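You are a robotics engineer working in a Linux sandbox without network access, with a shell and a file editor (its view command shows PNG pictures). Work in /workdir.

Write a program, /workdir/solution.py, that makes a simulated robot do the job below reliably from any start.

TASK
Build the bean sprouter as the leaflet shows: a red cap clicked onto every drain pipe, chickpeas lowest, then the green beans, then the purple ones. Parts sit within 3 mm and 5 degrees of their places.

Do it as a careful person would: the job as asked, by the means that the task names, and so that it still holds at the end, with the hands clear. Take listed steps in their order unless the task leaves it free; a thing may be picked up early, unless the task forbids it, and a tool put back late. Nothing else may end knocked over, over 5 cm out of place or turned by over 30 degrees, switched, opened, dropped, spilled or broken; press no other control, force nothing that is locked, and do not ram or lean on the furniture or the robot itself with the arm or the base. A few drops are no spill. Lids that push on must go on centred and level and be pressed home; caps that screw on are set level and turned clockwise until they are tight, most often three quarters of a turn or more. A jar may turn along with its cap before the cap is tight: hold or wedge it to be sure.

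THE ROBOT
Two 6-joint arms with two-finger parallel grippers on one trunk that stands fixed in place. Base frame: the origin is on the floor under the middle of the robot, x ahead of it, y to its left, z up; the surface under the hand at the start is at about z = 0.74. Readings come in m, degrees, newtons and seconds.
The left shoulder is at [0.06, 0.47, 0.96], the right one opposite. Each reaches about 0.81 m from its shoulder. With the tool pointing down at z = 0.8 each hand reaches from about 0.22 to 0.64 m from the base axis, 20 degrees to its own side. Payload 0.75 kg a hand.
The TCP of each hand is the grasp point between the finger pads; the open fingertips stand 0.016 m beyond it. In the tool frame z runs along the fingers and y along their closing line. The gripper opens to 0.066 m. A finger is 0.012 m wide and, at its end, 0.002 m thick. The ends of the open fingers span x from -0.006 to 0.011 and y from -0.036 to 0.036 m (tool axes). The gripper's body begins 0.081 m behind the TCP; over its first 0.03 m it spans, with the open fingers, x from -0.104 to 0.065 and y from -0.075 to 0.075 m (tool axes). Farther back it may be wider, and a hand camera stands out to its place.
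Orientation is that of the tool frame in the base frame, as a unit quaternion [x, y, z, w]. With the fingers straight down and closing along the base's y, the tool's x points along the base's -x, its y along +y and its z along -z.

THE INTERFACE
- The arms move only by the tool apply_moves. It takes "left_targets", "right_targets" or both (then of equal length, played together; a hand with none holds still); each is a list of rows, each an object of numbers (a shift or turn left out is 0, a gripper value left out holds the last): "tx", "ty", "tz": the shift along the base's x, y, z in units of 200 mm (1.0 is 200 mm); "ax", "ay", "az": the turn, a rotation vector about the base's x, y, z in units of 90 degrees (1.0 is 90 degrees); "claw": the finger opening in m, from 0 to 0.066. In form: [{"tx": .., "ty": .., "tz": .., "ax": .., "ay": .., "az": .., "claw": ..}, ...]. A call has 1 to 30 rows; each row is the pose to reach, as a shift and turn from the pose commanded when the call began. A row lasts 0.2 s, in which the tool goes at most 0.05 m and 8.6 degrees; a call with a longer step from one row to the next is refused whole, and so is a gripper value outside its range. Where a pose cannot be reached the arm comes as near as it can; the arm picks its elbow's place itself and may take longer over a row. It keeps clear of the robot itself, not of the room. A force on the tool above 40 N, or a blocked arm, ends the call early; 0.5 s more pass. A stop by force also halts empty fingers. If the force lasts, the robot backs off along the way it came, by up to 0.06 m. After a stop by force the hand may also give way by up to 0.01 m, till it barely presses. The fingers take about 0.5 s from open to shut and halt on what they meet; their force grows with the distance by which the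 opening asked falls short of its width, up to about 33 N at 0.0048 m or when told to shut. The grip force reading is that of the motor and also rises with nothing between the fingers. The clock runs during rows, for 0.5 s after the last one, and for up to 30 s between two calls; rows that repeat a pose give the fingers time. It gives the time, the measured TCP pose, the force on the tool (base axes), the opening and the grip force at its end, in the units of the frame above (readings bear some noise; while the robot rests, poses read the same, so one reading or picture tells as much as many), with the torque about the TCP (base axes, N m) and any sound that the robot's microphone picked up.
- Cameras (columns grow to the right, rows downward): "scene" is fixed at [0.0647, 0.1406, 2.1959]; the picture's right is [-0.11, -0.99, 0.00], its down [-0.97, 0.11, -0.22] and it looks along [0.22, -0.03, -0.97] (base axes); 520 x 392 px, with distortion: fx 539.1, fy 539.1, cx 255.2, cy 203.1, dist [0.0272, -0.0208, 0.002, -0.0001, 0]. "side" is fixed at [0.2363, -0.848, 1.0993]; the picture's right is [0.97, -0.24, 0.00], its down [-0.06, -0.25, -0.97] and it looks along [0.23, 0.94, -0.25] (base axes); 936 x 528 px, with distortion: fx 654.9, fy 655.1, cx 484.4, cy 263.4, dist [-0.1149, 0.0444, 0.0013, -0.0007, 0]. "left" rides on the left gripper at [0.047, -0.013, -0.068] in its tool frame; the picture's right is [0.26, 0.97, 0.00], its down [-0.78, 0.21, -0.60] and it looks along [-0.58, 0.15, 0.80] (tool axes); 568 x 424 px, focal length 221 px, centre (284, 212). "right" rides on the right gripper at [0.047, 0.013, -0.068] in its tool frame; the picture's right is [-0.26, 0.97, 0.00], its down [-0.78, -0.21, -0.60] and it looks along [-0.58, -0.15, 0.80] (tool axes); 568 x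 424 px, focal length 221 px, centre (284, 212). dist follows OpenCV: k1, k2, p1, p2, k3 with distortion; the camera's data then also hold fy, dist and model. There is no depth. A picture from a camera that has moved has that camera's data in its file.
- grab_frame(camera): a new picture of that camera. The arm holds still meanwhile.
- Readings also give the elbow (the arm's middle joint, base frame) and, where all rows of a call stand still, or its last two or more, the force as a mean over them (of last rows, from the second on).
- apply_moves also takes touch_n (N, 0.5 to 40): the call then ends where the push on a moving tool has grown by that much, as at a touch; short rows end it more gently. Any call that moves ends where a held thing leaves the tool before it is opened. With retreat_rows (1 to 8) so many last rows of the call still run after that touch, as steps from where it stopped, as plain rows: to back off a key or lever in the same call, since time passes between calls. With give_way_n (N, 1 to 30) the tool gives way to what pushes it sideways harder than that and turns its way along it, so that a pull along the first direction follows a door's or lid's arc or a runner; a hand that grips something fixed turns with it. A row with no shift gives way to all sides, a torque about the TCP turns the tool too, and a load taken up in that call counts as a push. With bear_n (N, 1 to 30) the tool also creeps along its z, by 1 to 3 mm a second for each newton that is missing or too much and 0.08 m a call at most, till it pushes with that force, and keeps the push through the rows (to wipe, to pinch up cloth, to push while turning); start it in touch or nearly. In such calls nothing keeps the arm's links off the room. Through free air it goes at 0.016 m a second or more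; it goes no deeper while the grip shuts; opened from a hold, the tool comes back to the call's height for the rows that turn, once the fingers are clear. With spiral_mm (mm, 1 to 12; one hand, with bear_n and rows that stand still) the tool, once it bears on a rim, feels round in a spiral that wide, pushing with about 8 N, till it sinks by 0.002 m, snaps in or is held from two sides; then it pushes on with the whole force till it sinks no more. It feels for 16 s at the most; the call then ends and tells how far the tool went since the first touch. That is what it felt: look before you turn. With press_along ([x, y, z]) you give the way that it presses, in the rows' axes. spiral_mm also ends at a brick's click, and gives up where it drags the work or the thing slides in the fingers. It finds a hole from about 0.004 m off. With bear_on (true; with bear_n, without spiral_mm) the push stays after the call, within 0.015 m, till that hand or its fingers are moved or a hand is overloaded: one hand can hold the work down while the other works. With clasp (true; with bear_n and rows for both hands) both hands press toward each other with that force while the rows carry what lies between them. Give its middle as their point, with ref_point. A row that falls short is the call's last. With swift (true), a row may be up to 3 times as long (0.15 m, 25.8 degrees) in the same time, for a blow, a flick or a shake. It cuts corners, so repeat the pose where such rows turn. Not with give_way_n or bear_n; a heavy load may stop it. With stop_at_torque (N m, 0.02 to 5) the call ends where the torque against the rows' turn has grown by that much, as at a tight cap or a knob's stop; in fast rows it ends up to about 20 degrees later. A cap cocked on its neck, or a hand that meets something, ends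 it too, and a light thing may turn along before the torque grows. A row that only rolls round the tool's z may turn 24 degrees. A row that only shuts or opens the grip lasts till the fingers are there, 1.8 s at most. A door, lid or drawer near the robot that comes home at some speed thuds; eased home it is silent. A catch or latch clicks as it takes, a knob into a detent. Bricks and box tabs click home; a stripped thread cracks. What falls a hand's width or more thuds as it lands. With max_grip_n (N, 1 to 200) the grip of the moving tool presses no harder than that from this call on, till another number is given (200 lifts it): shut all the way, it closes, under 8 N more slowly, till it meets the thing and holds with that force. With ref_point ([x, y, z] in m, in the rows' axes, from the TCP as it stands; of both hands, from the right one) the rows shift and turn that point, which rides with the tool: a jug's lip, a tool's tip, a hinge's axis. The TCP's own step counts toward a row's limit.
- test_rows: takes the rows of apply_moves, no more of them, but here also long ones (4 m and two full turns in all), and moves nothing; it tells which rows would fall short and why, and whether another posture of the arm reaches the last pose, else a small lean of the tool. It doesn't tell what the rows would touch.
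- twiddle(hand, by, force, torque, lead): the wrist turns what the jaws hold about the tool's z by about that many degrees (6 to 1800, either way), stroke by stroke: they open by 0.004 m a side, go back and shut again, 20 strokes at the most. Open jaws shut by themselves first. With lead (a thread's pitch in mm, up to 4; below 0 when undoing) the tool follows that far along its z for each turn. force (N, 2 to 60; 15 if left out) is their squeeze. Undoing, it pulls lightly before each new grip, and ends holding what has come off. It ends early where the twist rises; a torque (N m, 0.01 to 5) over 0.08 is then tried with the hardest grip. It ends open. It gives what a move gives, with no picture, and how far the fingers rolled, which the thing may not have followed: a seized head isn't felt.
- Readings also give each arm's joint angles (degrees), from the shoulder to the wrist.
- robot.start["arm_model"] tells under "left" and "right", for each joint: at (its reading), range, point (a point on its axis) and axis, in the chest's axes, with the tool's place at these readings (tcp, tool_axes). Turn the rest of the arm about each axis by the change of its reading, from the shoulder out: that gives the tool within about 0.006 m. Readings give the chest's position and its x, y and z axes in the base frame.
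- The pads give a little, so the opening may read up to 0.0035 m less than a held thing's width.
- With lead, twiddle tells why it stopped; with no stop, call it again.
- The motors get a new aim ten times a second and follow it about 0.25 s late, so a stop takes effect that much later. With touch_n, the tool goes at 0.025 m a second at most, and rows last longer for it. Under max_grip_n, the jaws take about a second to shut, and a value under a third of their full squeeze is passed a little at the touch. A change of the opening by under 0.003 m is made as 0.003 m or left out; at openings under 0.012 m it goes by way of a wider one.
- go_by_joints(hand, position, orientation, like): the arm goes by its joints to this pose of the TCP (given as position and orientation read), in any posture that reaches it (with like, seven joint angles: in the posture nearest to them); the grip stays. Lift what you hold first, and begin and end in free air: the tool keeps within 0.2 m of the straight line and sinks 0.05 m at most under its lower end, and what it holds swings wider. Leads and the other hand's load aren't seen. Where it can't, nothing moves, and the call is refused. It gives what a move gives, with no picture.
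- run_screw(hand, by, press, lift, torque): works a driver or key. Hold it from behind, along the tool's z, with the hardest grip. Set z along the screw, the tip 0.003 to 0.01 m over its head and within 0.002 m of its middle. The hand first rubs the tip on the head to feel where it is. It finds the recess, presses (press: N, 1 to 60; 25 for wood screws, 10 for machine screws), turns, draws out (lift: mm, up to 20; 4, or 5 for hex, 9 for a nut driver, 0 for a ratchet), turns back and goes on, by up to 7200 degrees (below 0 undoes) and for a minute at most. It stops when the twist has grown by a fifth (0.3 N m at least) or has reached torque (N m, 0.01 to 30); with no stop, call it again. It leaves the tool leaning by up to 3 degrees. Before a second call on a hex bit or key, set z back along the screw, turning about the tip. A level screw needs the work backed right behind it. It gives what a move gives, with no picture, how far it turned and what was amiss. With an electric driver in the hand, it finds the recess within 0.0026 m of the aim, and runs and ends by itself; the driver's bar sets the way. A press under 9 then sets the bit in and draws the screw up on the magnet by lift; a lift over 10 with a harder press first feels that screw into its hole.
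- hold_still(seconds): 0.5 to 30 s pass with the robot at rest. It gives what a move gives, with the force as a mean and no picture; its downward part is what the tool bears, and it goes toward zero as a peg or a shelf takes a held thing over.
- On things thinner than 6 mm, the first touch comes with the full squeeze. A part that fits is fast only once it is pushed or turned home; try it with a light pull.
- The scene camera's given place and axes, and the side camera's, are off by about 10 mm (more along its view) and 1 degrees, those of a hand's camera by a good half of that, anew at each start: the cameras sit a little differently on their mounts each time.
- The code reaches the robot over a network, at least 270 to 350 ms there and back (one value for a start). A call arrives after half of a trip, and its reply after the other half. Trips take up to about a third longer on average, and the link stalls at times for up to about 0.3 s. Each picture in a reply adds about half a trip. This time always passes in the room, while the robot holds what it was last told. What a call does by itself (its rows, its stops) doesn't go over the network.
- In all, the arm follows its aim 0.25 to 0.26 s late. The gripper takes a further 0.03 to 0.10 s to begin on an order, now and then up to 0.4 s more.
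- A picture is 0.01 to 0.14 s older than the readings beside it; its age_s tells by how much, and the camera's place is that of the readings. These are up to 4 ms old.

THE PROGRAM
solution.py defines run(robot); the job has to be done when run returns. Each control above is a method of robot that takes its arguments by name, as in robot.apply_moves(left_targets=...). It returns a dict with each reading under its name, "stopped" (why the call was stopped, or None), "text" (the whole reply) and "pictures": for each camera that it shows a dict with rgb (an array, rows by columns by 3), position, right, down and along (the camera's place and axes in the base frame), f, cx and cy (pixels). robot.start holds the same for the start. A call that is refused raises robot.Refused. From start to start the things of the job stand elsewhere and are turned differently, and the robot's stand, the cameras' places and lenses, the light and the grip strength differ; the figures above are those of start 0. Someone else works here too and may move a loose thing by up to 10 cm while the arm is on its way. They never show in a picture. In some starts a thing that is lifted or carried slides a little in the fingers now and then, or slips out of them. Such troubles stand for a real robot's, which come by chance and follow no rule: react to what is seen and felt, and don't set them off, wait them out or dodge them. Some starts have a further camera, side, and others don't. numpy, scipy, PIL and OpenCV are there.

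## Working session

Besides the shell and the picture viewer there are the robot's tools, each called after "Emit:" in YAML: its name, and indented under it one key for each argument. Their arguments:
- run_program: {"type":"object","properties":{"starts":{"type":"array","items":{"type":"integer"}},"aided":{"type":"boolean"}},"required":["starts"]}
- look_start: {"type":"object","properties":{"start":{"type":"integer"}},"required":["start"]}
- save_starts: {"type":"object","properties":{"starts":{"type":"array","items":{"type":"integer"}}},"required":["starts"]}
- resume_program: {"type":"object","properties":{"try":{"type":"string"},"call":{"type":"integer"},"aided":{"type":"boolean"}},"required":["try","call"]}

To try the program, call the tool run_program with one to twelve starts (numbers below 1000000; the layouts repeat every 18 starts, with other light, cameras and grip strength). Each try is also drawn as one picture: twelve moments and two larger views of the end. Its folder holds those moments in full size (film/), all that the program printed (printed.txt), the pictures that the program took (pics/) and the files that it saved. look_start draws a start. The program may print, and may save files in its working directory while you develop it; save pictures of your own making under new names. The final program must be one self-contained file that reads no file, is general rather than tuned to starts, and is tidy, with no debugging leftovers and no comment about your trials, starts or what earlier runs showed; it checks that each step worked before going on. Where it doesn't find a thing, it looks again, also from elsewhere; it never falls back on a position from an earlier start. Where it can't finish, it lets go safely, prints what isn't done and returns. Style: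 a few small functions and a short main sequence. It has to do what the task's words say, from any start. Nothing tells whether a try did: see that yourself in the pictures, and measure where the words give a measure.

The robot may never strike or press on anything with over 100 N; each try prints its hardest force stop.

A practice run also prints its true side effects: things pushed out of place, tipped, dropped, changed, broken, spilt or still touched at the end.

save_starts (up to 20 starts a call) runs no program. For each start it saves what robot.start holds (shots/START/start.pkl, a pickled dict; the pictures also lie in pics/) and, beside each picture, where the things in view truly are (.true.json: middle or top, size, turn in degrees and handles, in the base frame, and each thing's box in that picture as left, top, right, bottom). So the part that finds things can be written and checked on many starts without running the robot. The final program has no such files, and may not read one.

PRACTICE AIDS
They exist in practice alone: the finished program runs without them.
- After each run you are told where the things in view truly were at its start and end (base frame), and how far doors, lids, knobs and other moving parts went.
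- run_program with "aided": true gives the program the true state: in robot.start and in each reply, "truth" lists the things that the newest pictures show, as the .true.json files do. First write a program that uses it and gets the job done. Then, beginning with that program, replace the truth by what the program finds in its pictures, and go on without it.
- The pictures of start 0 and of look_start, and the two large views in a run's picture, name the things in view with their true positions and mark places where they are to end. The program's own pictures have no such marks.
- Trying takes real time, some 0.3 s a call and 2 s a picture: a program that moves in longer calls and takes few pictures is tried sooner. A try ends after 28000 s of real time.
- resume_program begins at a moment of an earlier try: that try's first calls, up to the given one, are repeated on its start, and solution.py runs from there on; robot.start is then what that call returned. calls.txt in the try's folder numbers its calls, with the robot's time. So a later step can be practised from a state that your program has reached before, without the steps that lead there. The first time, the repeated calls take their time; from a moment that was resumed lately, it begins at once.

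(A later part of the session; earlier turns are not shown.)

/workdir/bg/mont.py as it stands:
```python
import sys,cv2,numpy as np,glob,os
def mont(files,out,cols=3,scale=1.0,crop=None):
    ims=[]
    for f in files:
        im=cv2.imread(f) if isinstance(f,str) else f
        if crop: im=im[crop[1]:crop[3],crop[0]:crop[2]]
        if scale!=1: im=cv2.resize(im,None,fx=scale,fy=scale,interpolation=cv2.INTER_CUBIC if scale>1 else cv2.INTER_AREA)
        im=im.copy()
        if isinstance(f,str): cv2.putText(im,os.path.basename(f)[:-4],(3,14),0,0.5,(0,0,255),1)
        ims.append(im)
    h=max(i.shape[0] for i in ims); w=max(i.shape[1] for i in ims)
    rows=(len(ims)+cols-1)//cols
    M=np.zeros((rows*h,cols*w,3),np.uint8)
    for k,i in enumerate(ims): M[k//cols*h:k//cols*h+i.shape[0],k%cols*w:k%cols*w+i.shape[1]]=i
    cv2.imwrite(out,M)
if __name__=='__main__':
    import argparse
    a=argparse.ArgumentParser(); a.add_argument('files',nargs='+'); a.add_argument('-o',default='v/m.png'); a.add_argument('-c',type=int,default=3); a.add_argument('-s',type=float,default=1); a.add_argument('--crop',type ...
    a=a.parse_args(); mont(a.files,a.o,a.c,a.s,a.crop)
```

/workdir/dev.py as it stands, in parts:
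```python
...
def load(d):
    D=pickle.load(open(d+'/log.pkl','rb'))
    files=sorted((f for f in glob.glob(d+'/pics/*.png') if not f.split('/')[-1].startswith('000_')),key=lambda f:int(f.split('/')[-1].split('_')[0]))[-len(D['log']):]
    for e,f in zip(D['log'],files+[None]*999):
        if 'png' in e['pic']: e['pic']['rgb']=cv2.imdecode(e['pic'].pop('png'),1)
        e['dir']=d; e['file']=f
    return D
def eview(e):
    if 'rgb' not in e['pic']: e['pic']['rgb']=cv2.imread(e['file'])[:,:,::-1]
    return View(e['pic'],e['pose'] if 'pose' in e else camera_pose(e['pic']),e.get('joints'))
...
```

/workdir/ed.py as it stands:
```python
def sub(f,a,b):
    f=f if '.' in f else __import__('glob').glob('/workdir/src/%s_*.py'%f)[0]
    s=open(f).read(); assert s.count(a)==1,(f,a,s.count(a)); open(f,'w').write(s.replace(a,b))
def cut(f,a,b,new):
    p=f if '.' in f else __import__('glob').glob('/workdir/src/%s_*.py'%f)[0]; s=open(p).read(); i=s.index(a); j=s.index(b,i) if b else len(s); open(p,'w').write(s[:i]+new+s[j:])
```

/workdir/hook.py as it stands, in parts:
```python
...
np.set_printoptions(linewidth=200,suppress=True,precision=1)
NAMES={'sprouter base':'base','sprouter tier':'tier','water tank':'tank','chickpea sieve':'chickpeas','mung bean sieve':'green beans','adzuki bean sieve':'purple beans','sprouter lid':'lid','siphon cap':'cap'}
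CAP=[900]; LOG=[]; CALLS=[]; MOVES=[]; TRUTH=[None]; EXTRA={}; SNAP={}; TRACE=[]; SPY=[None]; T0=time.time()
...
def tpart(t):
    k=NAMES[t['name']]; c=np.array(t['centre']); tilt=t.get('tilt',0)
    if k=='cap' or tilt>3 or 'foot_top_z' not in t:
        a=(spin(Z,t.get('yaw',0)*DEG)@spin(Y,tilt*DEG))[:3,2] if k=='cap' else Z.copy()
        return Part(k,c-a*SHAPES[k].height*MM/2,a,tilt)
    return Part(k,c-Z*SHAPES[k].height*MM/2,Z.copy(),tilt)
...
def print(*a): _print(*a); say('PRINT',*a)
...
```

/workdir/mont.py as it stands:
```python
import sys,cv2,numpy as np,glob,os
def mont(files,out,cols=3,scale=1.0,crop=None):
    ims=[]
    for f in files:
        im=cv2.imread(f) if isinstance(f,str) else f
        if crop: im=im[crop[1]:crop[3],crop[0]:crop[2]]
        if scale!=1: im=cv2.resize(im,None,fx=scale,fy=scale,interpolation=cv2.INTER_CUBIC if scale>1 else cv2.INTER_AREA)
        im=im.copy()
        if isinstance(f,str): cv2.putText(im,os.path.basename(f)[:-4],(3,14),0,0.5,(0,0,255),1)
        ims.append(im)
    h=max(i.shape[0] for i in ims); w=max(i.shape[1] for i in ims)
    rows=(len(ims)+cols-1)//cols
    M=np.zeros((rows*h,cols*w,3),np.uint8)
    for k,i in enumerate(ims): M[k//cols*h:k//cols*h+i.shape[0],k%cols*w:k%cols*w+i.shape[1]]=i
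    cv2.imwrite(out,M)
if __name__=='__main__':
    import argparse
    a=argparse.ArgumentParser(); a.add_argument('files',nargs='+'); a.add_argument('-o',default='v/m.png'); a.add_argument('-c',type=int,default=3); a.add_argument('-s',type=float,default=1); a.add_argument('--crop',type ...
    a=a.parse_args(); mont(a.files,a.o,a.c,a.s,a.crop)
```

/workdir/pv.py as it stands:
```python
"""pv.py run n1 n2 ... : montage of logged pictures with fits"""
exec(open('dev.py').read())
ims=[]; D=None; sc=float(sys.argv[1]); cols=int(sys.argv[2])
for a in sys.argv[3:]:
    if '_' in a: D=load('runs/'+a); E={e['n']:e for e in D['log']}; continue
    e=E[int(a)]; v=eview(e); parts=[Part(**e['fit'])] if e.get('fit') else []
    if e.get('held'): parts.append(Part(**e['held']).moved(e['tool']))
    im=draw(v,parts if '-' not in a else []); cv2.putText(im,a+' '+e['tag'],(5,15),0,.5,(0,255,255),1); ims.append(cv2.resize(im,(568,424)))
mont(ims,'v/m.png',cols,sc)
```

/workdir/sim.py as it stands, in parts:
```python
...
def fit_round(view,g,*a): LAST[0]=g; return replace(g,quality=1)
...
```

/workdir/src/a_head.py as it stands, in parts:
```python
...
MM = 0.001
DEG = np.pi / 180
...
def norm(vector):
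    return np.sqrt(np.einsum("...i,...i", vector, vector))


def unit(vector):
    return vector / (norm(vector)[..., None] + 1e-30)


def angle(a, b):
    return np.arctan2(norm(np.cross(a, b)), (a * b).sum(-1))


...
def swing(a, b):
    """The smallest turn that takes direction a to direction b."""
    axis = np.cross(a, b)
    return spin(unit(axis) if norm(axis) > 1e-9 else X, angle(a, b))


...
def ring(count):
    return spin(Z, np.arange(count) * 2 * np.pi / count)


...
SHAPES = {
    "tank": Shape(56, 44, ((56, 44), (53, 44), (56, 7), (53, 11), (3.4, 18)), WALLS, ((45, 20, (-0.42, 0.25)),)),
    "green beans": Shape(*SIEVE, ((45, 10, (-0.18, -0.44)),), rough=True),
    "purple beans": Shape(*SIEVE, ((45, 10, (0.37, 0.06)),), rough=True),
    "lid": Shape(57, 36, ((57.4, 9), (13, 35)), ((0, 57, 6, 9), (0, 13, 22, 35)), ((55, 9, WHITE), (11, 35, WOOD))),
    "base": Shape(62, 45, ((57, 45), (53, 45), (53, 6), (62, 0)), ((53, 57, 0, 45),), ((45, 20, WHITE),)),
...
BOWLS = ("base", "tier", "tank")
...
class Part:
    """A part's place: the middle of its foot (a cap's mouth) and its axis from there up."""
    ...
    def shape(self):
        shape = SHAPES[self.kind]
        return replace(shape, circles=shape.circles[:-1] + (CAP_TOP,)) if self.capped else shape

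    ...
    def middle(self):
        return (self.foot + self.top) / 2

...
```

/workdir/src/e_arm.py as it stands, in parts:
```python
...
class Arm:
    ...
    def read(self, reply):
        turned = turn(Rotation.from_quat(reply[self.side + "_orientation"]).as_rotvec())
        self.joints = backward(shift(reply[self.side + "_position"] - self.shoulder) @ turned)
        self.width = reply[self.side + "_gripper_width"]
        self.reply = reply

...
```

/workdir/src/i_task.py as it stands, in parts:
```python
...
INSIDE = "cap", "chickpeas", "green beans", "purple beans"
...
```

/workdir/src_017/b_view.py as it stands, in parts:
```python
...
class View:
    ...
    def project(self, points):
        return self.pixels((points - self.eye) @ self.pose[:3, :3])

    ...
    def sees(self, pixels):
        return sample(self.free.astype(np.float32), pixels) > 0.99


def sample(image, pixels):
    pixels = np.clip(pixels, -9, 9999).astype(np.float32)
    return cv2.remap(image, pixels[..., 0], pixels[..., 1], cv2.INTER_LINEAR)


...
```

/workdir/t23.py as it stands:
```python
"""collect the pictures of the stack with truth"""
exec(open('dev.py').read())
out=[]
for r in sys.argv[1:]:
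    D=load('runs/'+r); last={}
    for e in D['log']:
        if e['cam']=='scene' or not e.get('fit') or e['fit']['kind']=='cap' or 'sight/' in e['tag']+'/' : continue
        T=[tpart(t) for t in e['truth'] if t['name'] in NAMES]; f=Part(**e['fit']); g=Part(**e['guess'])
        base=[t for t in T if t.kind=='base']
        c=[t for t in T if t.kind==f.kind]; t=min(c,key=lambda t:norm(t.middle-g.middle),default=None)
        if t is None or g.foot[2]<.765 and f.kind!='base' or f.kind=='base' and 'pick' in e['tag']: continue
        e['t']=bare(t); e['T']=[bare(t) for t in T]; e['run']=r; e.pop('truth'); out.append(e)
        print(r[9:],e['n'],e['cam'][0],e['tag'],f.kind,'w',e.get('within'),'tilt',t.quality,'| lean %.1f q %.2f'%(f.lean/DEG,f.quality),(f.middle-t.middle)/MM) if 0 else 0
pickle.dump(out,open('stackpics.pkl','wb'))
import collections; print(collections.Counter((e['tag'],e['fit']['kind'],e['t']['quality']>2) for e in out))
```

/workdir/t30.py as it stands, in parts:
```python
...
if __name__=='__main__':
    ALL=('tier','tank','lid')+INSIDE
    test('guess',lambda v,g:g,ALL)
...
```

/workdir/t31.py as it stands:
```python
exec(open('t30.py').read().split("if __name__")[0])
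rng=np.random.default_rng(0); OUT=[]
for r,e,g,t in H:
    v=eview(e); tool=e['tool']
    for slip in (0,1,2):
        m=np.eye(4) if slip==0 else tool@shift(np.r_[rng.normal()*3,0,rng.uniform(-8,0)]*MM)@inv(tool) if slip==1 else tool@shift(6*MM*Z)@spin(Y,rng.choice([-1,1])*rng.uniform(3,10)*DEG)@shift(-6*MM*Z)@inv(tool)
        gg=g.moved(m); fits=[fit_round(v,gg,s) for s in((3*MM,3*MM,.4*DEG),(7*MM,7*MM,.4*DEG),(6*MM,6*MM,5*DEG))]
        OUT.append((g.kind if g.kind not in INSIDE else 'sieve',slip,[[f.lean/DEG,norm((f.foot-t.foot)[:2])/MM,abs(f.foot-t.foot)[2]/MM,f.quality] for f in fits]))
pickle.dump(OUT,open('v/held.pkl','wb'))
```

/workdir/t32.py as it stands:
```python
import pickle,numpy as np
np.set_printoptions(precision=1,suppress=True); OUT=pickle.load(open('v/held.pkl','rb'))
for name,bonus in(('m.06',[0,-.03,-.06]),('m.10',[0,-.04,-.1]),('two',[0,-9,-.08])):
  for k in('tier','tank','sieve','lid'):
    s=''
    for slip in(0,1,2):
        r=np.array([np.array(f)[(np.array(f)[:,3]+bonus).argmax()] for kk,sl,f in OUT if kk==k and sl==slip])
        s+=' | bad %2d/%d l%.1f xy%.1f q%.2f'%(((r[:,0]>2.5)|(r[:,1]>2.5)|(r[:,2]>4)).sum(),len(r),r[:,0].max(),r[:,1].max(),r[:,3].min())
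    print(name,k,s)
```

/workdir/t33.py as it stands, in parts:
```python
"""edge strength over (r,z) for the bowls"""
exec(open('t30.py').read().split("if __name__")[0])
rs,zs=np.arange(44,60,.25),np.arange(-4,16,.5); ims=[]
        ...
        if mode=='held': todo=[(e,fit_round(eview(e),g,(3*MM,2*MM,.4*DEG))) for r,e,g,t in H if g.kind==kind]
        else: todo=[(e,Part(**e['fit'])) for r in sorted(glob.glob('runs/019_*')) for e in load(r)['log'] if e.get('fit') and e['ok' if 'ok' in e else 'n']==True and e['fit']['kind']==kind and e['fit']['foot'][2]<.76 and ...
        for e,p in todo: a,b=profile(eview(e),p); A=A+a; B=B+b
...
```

View /workdir/v/m.png

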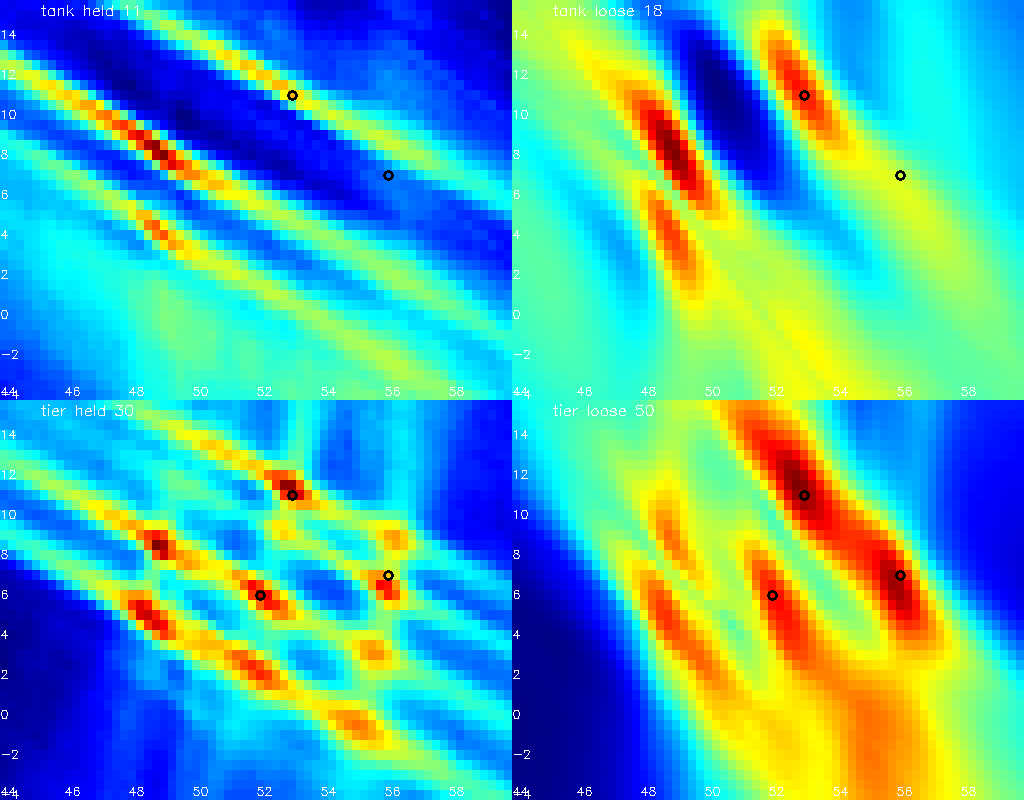

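```bash
cd /workdir && export OMP_NUM_THREADS=1 OPENBLAS_NUM_THREADS=1; cat > e3.py <<'E'
from ed import sub,cut
sub('a','''WALLS = ((53, 56, 7, 44), (0, 52, 0, 3), (0, 4, 0, 18))
''','''RIMS = (56, 44), (53, 44), (56, 6.4), (53, 11.2), (48.7, 8.3), (48.6, 4.3)
WALLS = (53, 56, 7, 44), (49, 52, 0, 8), (0, 52, 0, 3), (0, 4, 0, 18)
PIPE_TOP, CAP_TOP = (3.4, 18), (6, 28)
''')
sub('a','''((56, 44), (53, 44), (56, 7), (53, 11), (3.4, 18)), WALLS''','''(*RIMS, PIPE_TOP), WALLS''')
sub('a','''((56, 44), (53, 44), (56, 7), (53, 11), (52, 6), (3.4, 18)), WALLS''','''(*RIMS, (52, 6), PIPE_TOP), WALLS''')
sub('a','''CAP_TOP = 6, 28
''','')
E
python3 e3.py; sed -i "s/ALL=('tier','tank','lid')+INSIDE/ALL=('tier','tank')/; /test('guess'/d" t30.py; sed -i 's/^for r,e,g,t in H:/for r,e,g,t in [h for h in H if h[2].kind in BOWLS]:/' t31.py; sed -i "s/('tier','tank','sieve','lid')/('tier','tank')/" t32.py; (python3 t30.py > v/a.txt &  python3 t31.py; wait); cat v/a.txt; python3 t32.py
```

```text
l2.9     tier  30 lean [0.5 0.9 1.2] xy [0.6 1.1 1.7] z [-1.8 -0.   0.9] q [54.5 56.9 60.4]
l2.9     tank  11 lean [0.5 0.5 0.7] xy [0.6 1.2 1.4] z [-1.  -0.1  1.1] q [52.1 53.7 57.7]
l1.0     tier  30 lean [0.5 0.9 1.2] xy [0.5 1.1 1.7] z [-1.7  0.   0.9] q [55.2 57.4 60.9]
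l1.0     tank  11 lean [0.5 0.6 0.7] xy [0.6 1.2 1.4] z [-1.  -0.1  1.1] q [53.2 53.3 59. ]
l0.4     tier  30 lean [0.5 0.9 1.1] xy [0.5 1.  1.6] z [-1.7 -0.   0.8] q [54.  56.6 60. ]
l0.4     tank  11 lean [0.4 0.5 0.7] xy [0.6 1.3 1.5] z [-1.  -0.1  1. ] q [51.8 52.1 58.4]
m.06 tier  | bad  0/30 l1.1 xy1.6 q0.54 | bad  1/30 l1.2 xy3.3 q0.53 | bad  0/30 l1.4 xy1.7 q0.53
m.06 tank  | bad  0/11 l0.7 xy1.5 q0.52 | bad  0/11 l0.7 xy1.5 q0.52 | bad  1/11 l5.0 xy1.9 q0.52
m.10 tier  | bad  0/30 l1.1 xy1.6 q0.54 | bad  1/30 l1.2 xy3.3 q0.53 | bad  0/30 l1.4 xy1.7 q0.53
m.10 tank  | bad  0/11 l0.7 xy1.5 q0.52 | bad  0/11 l0.7 xy1.5 q0.52 | bad  3/11 l6.3 xy1.9 q0.45
two tier  | bad  0/30 l1.1 xy1.6 q0.54 | bad  2/30 l6.4 xy5.2 q0.44 | bad  0/30 l1.4 xy1.7 q0.53
two tank  | bad  0/11 l0.7 xy1.5 q0.52 | bad  0/11 l0.7 xy1.5 q0.52 | bad  2/11 l6.3 xy1.9 q0.47
```

```bash
cd /workdir && export OMP_NUM_THREADS=1 OPENBLAS_NUM_THREADS=1; cat > t34.py <<'E'
exec(open('t30.py').read().split("if __name__")[0])
ims=[]; LOGS=[e for r in sorted(glob.glob('runs/019_*')) for e in load(r)['log']]
def profile(v,p,rs,zs):
    out=(swing(Z,p.axis)@ring(90))[:,:3,0]; P=p.foot+(rs[None,:,None,None]*out+zs[:,None,None,None]*p.axis)*MM
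    uv=v.project(P); n=unit(v.project(P+1e-4*np.cross(p.axis,out))-uv)[...,::-1]*[1,-1]; im=cv2.GaussianBlur(v.rgb,(0,0),.6); f=lambda x:x.reshape(-1,90,2)
    g=(sample(im,f(uv+.5*n))-sample(im,f(uv-.5*n))); g=norm(ndimage.uniform_filter1d(g,5,axis=1,mode='wrap')); ok=v.sees(f(uv))
    return ((g/(g+p.shape.contrast))*ok).sum(1).reshape(len(zs),-1),ok.sum(1).reshape(len(zs),-1)
for kind,r0,z0 in(('chickpeas',40,-4),('green beans',40,-4),('purple beans',40,-4),('lid',48,-4),('chickpeas',6,16),('green beans',6,16),('purple beans',6,16),('lid',6,20)):
    rs,zs=np.arange(r0,r0+12,.25),np.arange(z0,z0+20,.5); A=B=0
    todo=[(e,fit_round(eview(e),g,(2*MM,1.5*MM,.4*DEG))) for r,e,g,t in H if g.kind==kind]*2+[(e,Part(**e['fit'])) for e in LOGS if e.get('ok') and e['fit']['kind']==kind]
    for e,p in todo: a,b=profile(eview(e),p,rs,zs); A=A+a; B=B+b
    M=A/np.maximum(B,1); im=cv2.applyColorMap((255*(M-M.min())/np.ptp(M)).astype(np.uint8)[::-1],cv2.COLORMAP_JET); im=cv2.resize(im,None,fx=7,fy=8,interpolation=cv2.INTER_NEAREST)
    for r in range(r0,r0+12,2): cv2.putText(im,str(r),(int((r-r0)*28),316),0,.4,(255,255,255),1)
    for z in range(z0,z0+20,2): cv2.putText(im,str(z),(0,int(320-(z-z0)*16)-1),0,.4,(255,255,255),1)
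    for r,z in SHAPES[kind].circles: cv2.circle(im,(int((r-r0)*28+3),int(320-(z-z0)*16-4)),4,(0,0,0),2)
    cv2.putText(im,'%s %d'%(kind,len(todo)),(40,15),0,.5,(255,255,255),1); ims.append(im)
mont(ims,'v/m.png',4,1)
E
time python3 t34.py
```

```text
real	1m2.140s
user	0m56.176s
sys	0m7.050s
```

View /workdir/v/m.png

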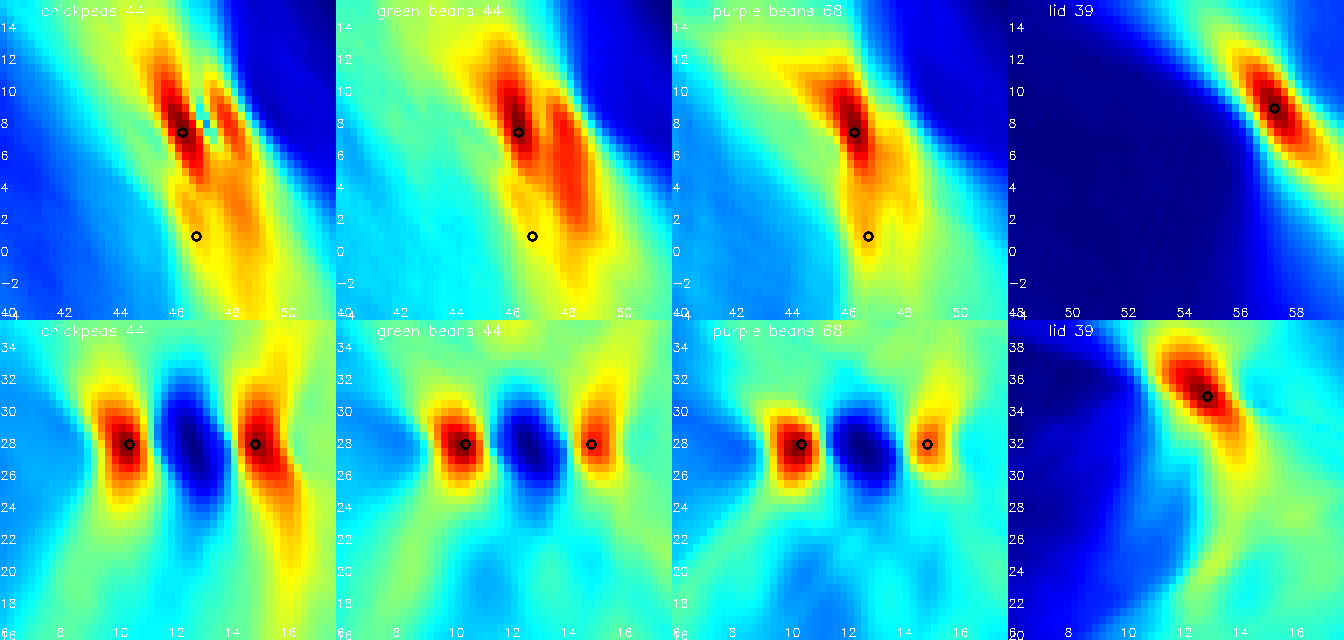

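```bash
cd /workdir && export OMP_NUM_THREADS=1 OPENBLAS_NUM_THREADS=1; python3 - <<'E'
from ed import sub
sub('a','''SIEVE = 47.5, 28, ((46.4, 7.5), (46.9, 1), (15, 28), (10.5, 28)), ((0, 47, 0, 7), (0, 15, 0, 28))''','''SIEVE = 47.5, 28, ((46.3, 8), (47.9, 8), (48, 1), (15.1, 28), (10.4, 28)), ((0, 47.5, 0, 7), (0, 15, 0, 28))''')
E
sed -i "s/ALL=('tier','tank')/ALL=INSIDE/" t30.py; python3 t23.py 017_start0 017_start7 017_start3 017_start10 $(ls runs | grep 019_) >/dev/null
cat > t35.py <<'E'
exec(open('dev.py').read())
S=pickle.load(open('stackpics.pkl','rb')); OFF={}
for e in S:
    if e.get('ok') and e['t']['quality']<2: OFF.setdefault((e['run'],e['cam']),[]).append(Part(**e['fit']).middle-Part(**e['t']).middle)
def off(e): return np.median(OFF[e['run'],e['cam']],0)
rng=np.random.default_rng(1); prev=None; out={}
for e in S:
    t=Part(**e['t']); T=[Part(**p) for p in e['T']]
    if e['tag']!='locate' or t.kind=='base' or t.quality>11 or t.kind=='tank' and t.quality>5: continue
    below=[p for p in T if p.kind in BOWLS and norm((p.foot-t.foot)[:2])<.04 and p.middle[2]<t.middle[2]-(.02 if t.kind not in INSIDE else -.01)]
    if not below: continue
    b=max(below,key=lambda p:p.foot[2]); rise=4 if t.kind in INSIDE else 39 if b.kind=='base' else 38
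    if b.quality>1: continue
    seat=Part(t.kind,b.foot+rise*MM*Z+off(e)+rng.normal(size=3)*MM*[1.5,1.5,.7],Z); v=eview(e)
    fits=[fit_round(v,seat,s) for s in((5*MM,2.3*MM,.7*DEG),(5*MM,5*MM,7*DEG))]
    out.setdefault((t.kind if t.kind not in INSIDE else 'sieve',t.quality>2),[]).append([t.quality,fits[0].quality*100,fits[1].quality*100,fits[1].lean/DEG,(fits[1].middle-seat.middle)[2]/MM,angle(v.eye-seat.middle,Z)/DEG])
for k,r in sorted(out.items()):
    r=np.array(r); print(k,len(r),'qflat',np.percentile(r[:,1],[0,50]),'qfree',np.percentile(r[:,2],[0,50]),'gain',np.percentile(r[:,2]-r[:,1],[0,100]),'lean',np.percentile(r[:,3],[0,50,90,100]),'z',np.percentile(r[:,4],[0,50,100]),'slant',np.percentile(r[:,5],[0,50,100]))
    if k[1]: print(r[np.argsort(r[:,0])][:9].T)
E
(python3 t30.py > v/a.txt &  python3 t35.py; wait); cat v/a.txt
```

```text
('lid', False) 9 qflat [68.3 76.5] qfree [68.4 77. ] gain [-1.2  1.9] lean [0.2 0.5 0.8 1. ] z [-2.3 -0.6  0. ] slant [ 6.6 13.6 22.6]
('sieve', False) 52 qflat [62.4 70.3] qfree [63.  70.3] gain [-1.6  3.4] lean [0.1 0.4 0.6 1.1] z [-3.6 -0.7  1. ] slant [ 5.5 14.6 29.3]
('tank', False) 11 qflat [67.6 71.3] qfree [67.6 71.4] gain [-0.3  0.8] lean [0.3 0.5 0.6 0.6] z [-2.8  0.1  0.7] slant [ 6.1 16.4 30.6]
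('tank', True) 9 qflat [50.9 53.3] qfree [65.1 68.8] gain [ 3.6 17.9] lean [4.2 5.  5.1 5.2] z [2.1 2.9 3.8] slant [13.2 14.5 22.1]
[[ 5.   5.   5.   5.   5.   5.   5.   5.   5. ]
 [55.7 67.9 52.9 53.3 53.1 50.9 51.  64.6 62. ]
 [71.6 71.5 67.3 70.4 68.3 68.8 65.1 68.8 69.8]
 [ 4.8  4.2  5.   4.7  4.9  5.   5.2  5.1  5.1]
 [ 3.3  2.1  2.9  2.8  3.2  2.6  2.4  2.9  3.8]
 [21.2 21.1 21.7 14.  13.8 14.5 13.6 13.2 22.1]]
('tier', False) 36 qflat [47.4 57.5] qfree [45.1 57.8] gain [-2.2  4.7] lean [0.1 0.5 1.4 6.9] z [-2.6  0.3  2.8] slant [ 4.9 15.3 25.8]
('tier', True) 17 qflat [37.2 48.1] qfree [39.8 56.2] gain [-3.6 13.8] lean [ 1.5  9.3 10.5 11. ] z [1.4 3.7 4.7] slant [ 5.  11.2 35.8]
[[ 3.   4.   4.   4.   5.   8.   8.   9.   9. ]
 [58.9 60.1 37.2 58.2 52.7 42.  45.9 51.2 46.1]
 [55.4 62.5 39.8 58.8 56.2 51.2 56.5 54.2 55.9]
 [ 2.8  3.1  1.5  3.2  4.4  8.4  7.1  7.9  9.3]
 [ 3.7  2.   1.4  3.6  2.9  4.2  2.9  3.9  4.4]
 [ 5.  35.8  6.4 21.6 21.   6.2 11.4 11.6 10.9]]
l2.9     sieve 40 lean [0.5 0.8 1.2] xy [0.8 1.6 2.2] z [-3.7  0.4  1.4] q [57.6 61.8 69. ]
l1.0     sieve 40 lean [0.5 0.8 1.2] xy [0.8 1.6 2.2] z [-3.7  0.3  1.4] q [55.3 61.2 68.6]
l0.4     sieve 40 lean [0.5 1.1 1.3] xy [0.8 1.7 2.1] z [-3.8  0.3  1.5] q [54.3 61.  68. ]
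```

```bash
cd /workdir && export OMP_NUM_THREADS=1 OPENBLAS_NUM_THREADS=1; cat > t36.py <<'E'
exec(open('dev.py').read())
for r in ('55','56','59','63'):
    L=load('runs/019_start'+r)['log']; prev=None; s=''
    for e in L:
        if e['tag']!='sight_stack/locate' and not (e['tag']=='locate' and e.get('fit') and e['fit']['kind']=='lid'): continue
        T=[tpart(t) for t in e['truth'] if t['name'] in NAMES]; b=[t for t in T if t.kind=='base']
        if not b: continue
        b=b[0]; prev=prev or b
        up=sorted([t for t in T if t.kind in('tier','tank','lid') and norm((t.foot-b.foot)[:2])<.01],key=lambda t:t.foot[2])
        f=lambda d:'%d,%d'%tuple((d[:2]/MM).round())
        s+='%d%s[%s] '%(e['n'],e['cam'][0],f(b.foot-prev.foot))+' '.join(f(t.foot-b.foot) for t in up)+' | '
    print(r,s)
E
python3 t36.py; python3 pv.py 0.8 3 019_start55 $(grep -B0 "stack moved" runs/019_start55/trace.txt | cut -d'|' -f1 | uniq | awk 'NR>1' | python3 -c "
import sys,pickle
L={e['n']:e['tag'] for e in pickle.load(open('runs/019_start55/log.pkl','rb'))['log']}
print(*[n for n in map(int,sys.stdin) if 'sight_stack' in L.get(n,'')][-6:])")
```

```text
55 86l[0,0]  | 128l[-1,0] 1,-1 | 162r[-2,2] -1,0 | 188l[-2,2] 0,1 | 247r[-2,2] -1,0 -1,1 | 271r[-2,2] -1,1 -1,1 | 297l[-2,2] -1,0 -1,1 | 342l[-2,2] -1,1 -2,1 -1,0 | 372r[-2,2] -1,1 -2,1 -2,2 | 412l[-2,2] -1,1 -2,2 -2,3 | 437l[-2,2] -1,1 -2,2 -1,3 | 474l[-2,2] 0,1 0,3 -1,4 | 515r[-2,2] -1,1 -2,3 -2,3 -1,4 | 544r[-2,2] -1,1 -2,3 -2,4 -1,4 | 546r[-2,2] -1,1 -2,3 -2,4 -1,4 | 564r[-2,2] -1,1 -2,3 -1,3 -1,4 -1,4 | 
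56 82l[0,0]  | 117l[-2,4]  | 153l[-4,8]  | 195l[-4,9] 0,1 | 218r[-4,9] 0,2 | 244l[-4,9] 0,2 | 258l[-4,9] 0,2 | 266l[-4,9] 0,2 | 310l[-4,9] 2,-1 3,-2 | 335r[-4,9] 2,-1 3,-1 | 361l[-4,9] 1,-2 2,-2 | 403r[-4,9] 1,-2 2,-2 3,-3 | 434r[-4,9] 1,-2 2,-2 3,-3 | 459l[-4,9] 1,-2 2,-2 3,-3 | 516r[-4,9] 1,-2 2,-2 2,-2 3,-3 | 538r[-4,9] 1,-2 2,-2 2,-3 3,-2 | 540r[-4,9] 1,-2 2,-2 2,-3 3,-2 | 557r[-4,9] 1,-2 2,-2 3,-1 4,-1 4,-1 | 
59 81l[0,0]  | 120r[1,2]  | 162r[0,1] 1,1 | 186r[1,2] 0,-1 | 210l[1,2] -1,-1 | 276r[0,3] -1,-1 0,-2 | 289r[0,3] -1,-1 0,-2 | 311r[0,3] -1,0 0,-1 | 324r[0,3] -1,0 0,-1 | 342l[0,3] 0,1 1,0 | 375r[0,3] 0,0 1,-2 1,1 | 401r[0,3] 0,0 1,-2 1,1 | 436r[0,3] 1,1 1,-1 1,2 | 462r[0,4] 1,0 2,1 2,2 | 521r[0,4] 0,1 1,2 2,2 2,3 | 541r[0,4] 0,1 1,2 2,2 2,2 | 543r[0,4] 0,1 1,2 2,2 2,2 | 561r[0,4] 0,1 1,2 2,2 1,2 2,3 | 
63 84l[0,0]  | 143r[0,1] 1,-1 | 173r[0,1] 0,-1 | 199l[0,1] 0,0 | 240l[0,2] 0,-1 0,-2 | 264r[0,2] 0,-1 -1,-2 | 289l[0,2] 0,-1 0,-1 | 332r[0,2] 0,-1 1,-2 2,-2 | 355r[0,2] 0,-1 1,-2 2,-2 | 380l[0,2] 0,-1 2,-1 3,-1 | 422l[0,2] 0,-1 2,0 3,-1 4,-1 | 451r[0,2] 0,-1 2,0 3,-1 3,0 | 453r[0,2] 0,-1 2,0 3,-1 3,0 | 471r[0,2] 0,-1 2,0 3,0 2,-1 2,0 | Traceback (most recent call last):
  File "<string>", line 4, in <module>
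    print(*[n for n in map(int,sys.stdin) if 'sight_stack' in L.get(n,'')][-6:])
                       ~~~^^^^^^^^^^^^^^^
ValueError: invalid literal for int() with base 10: '--\n'
Traceback (most recent call last):
  File "/workdir/pv.py", line 9, in <module>
    mont(ims,'v/m.png',cols,sc)
    ~~~~^^^^^^^^^^^^^^^^^^^^^^^
  File "/workdir/mont.py", line 11, in mont
    h=max(i.shape[0] for i in ims); w=max(i.shape[1] for i in ims)
ValueError: max() iterable argument is empty
```

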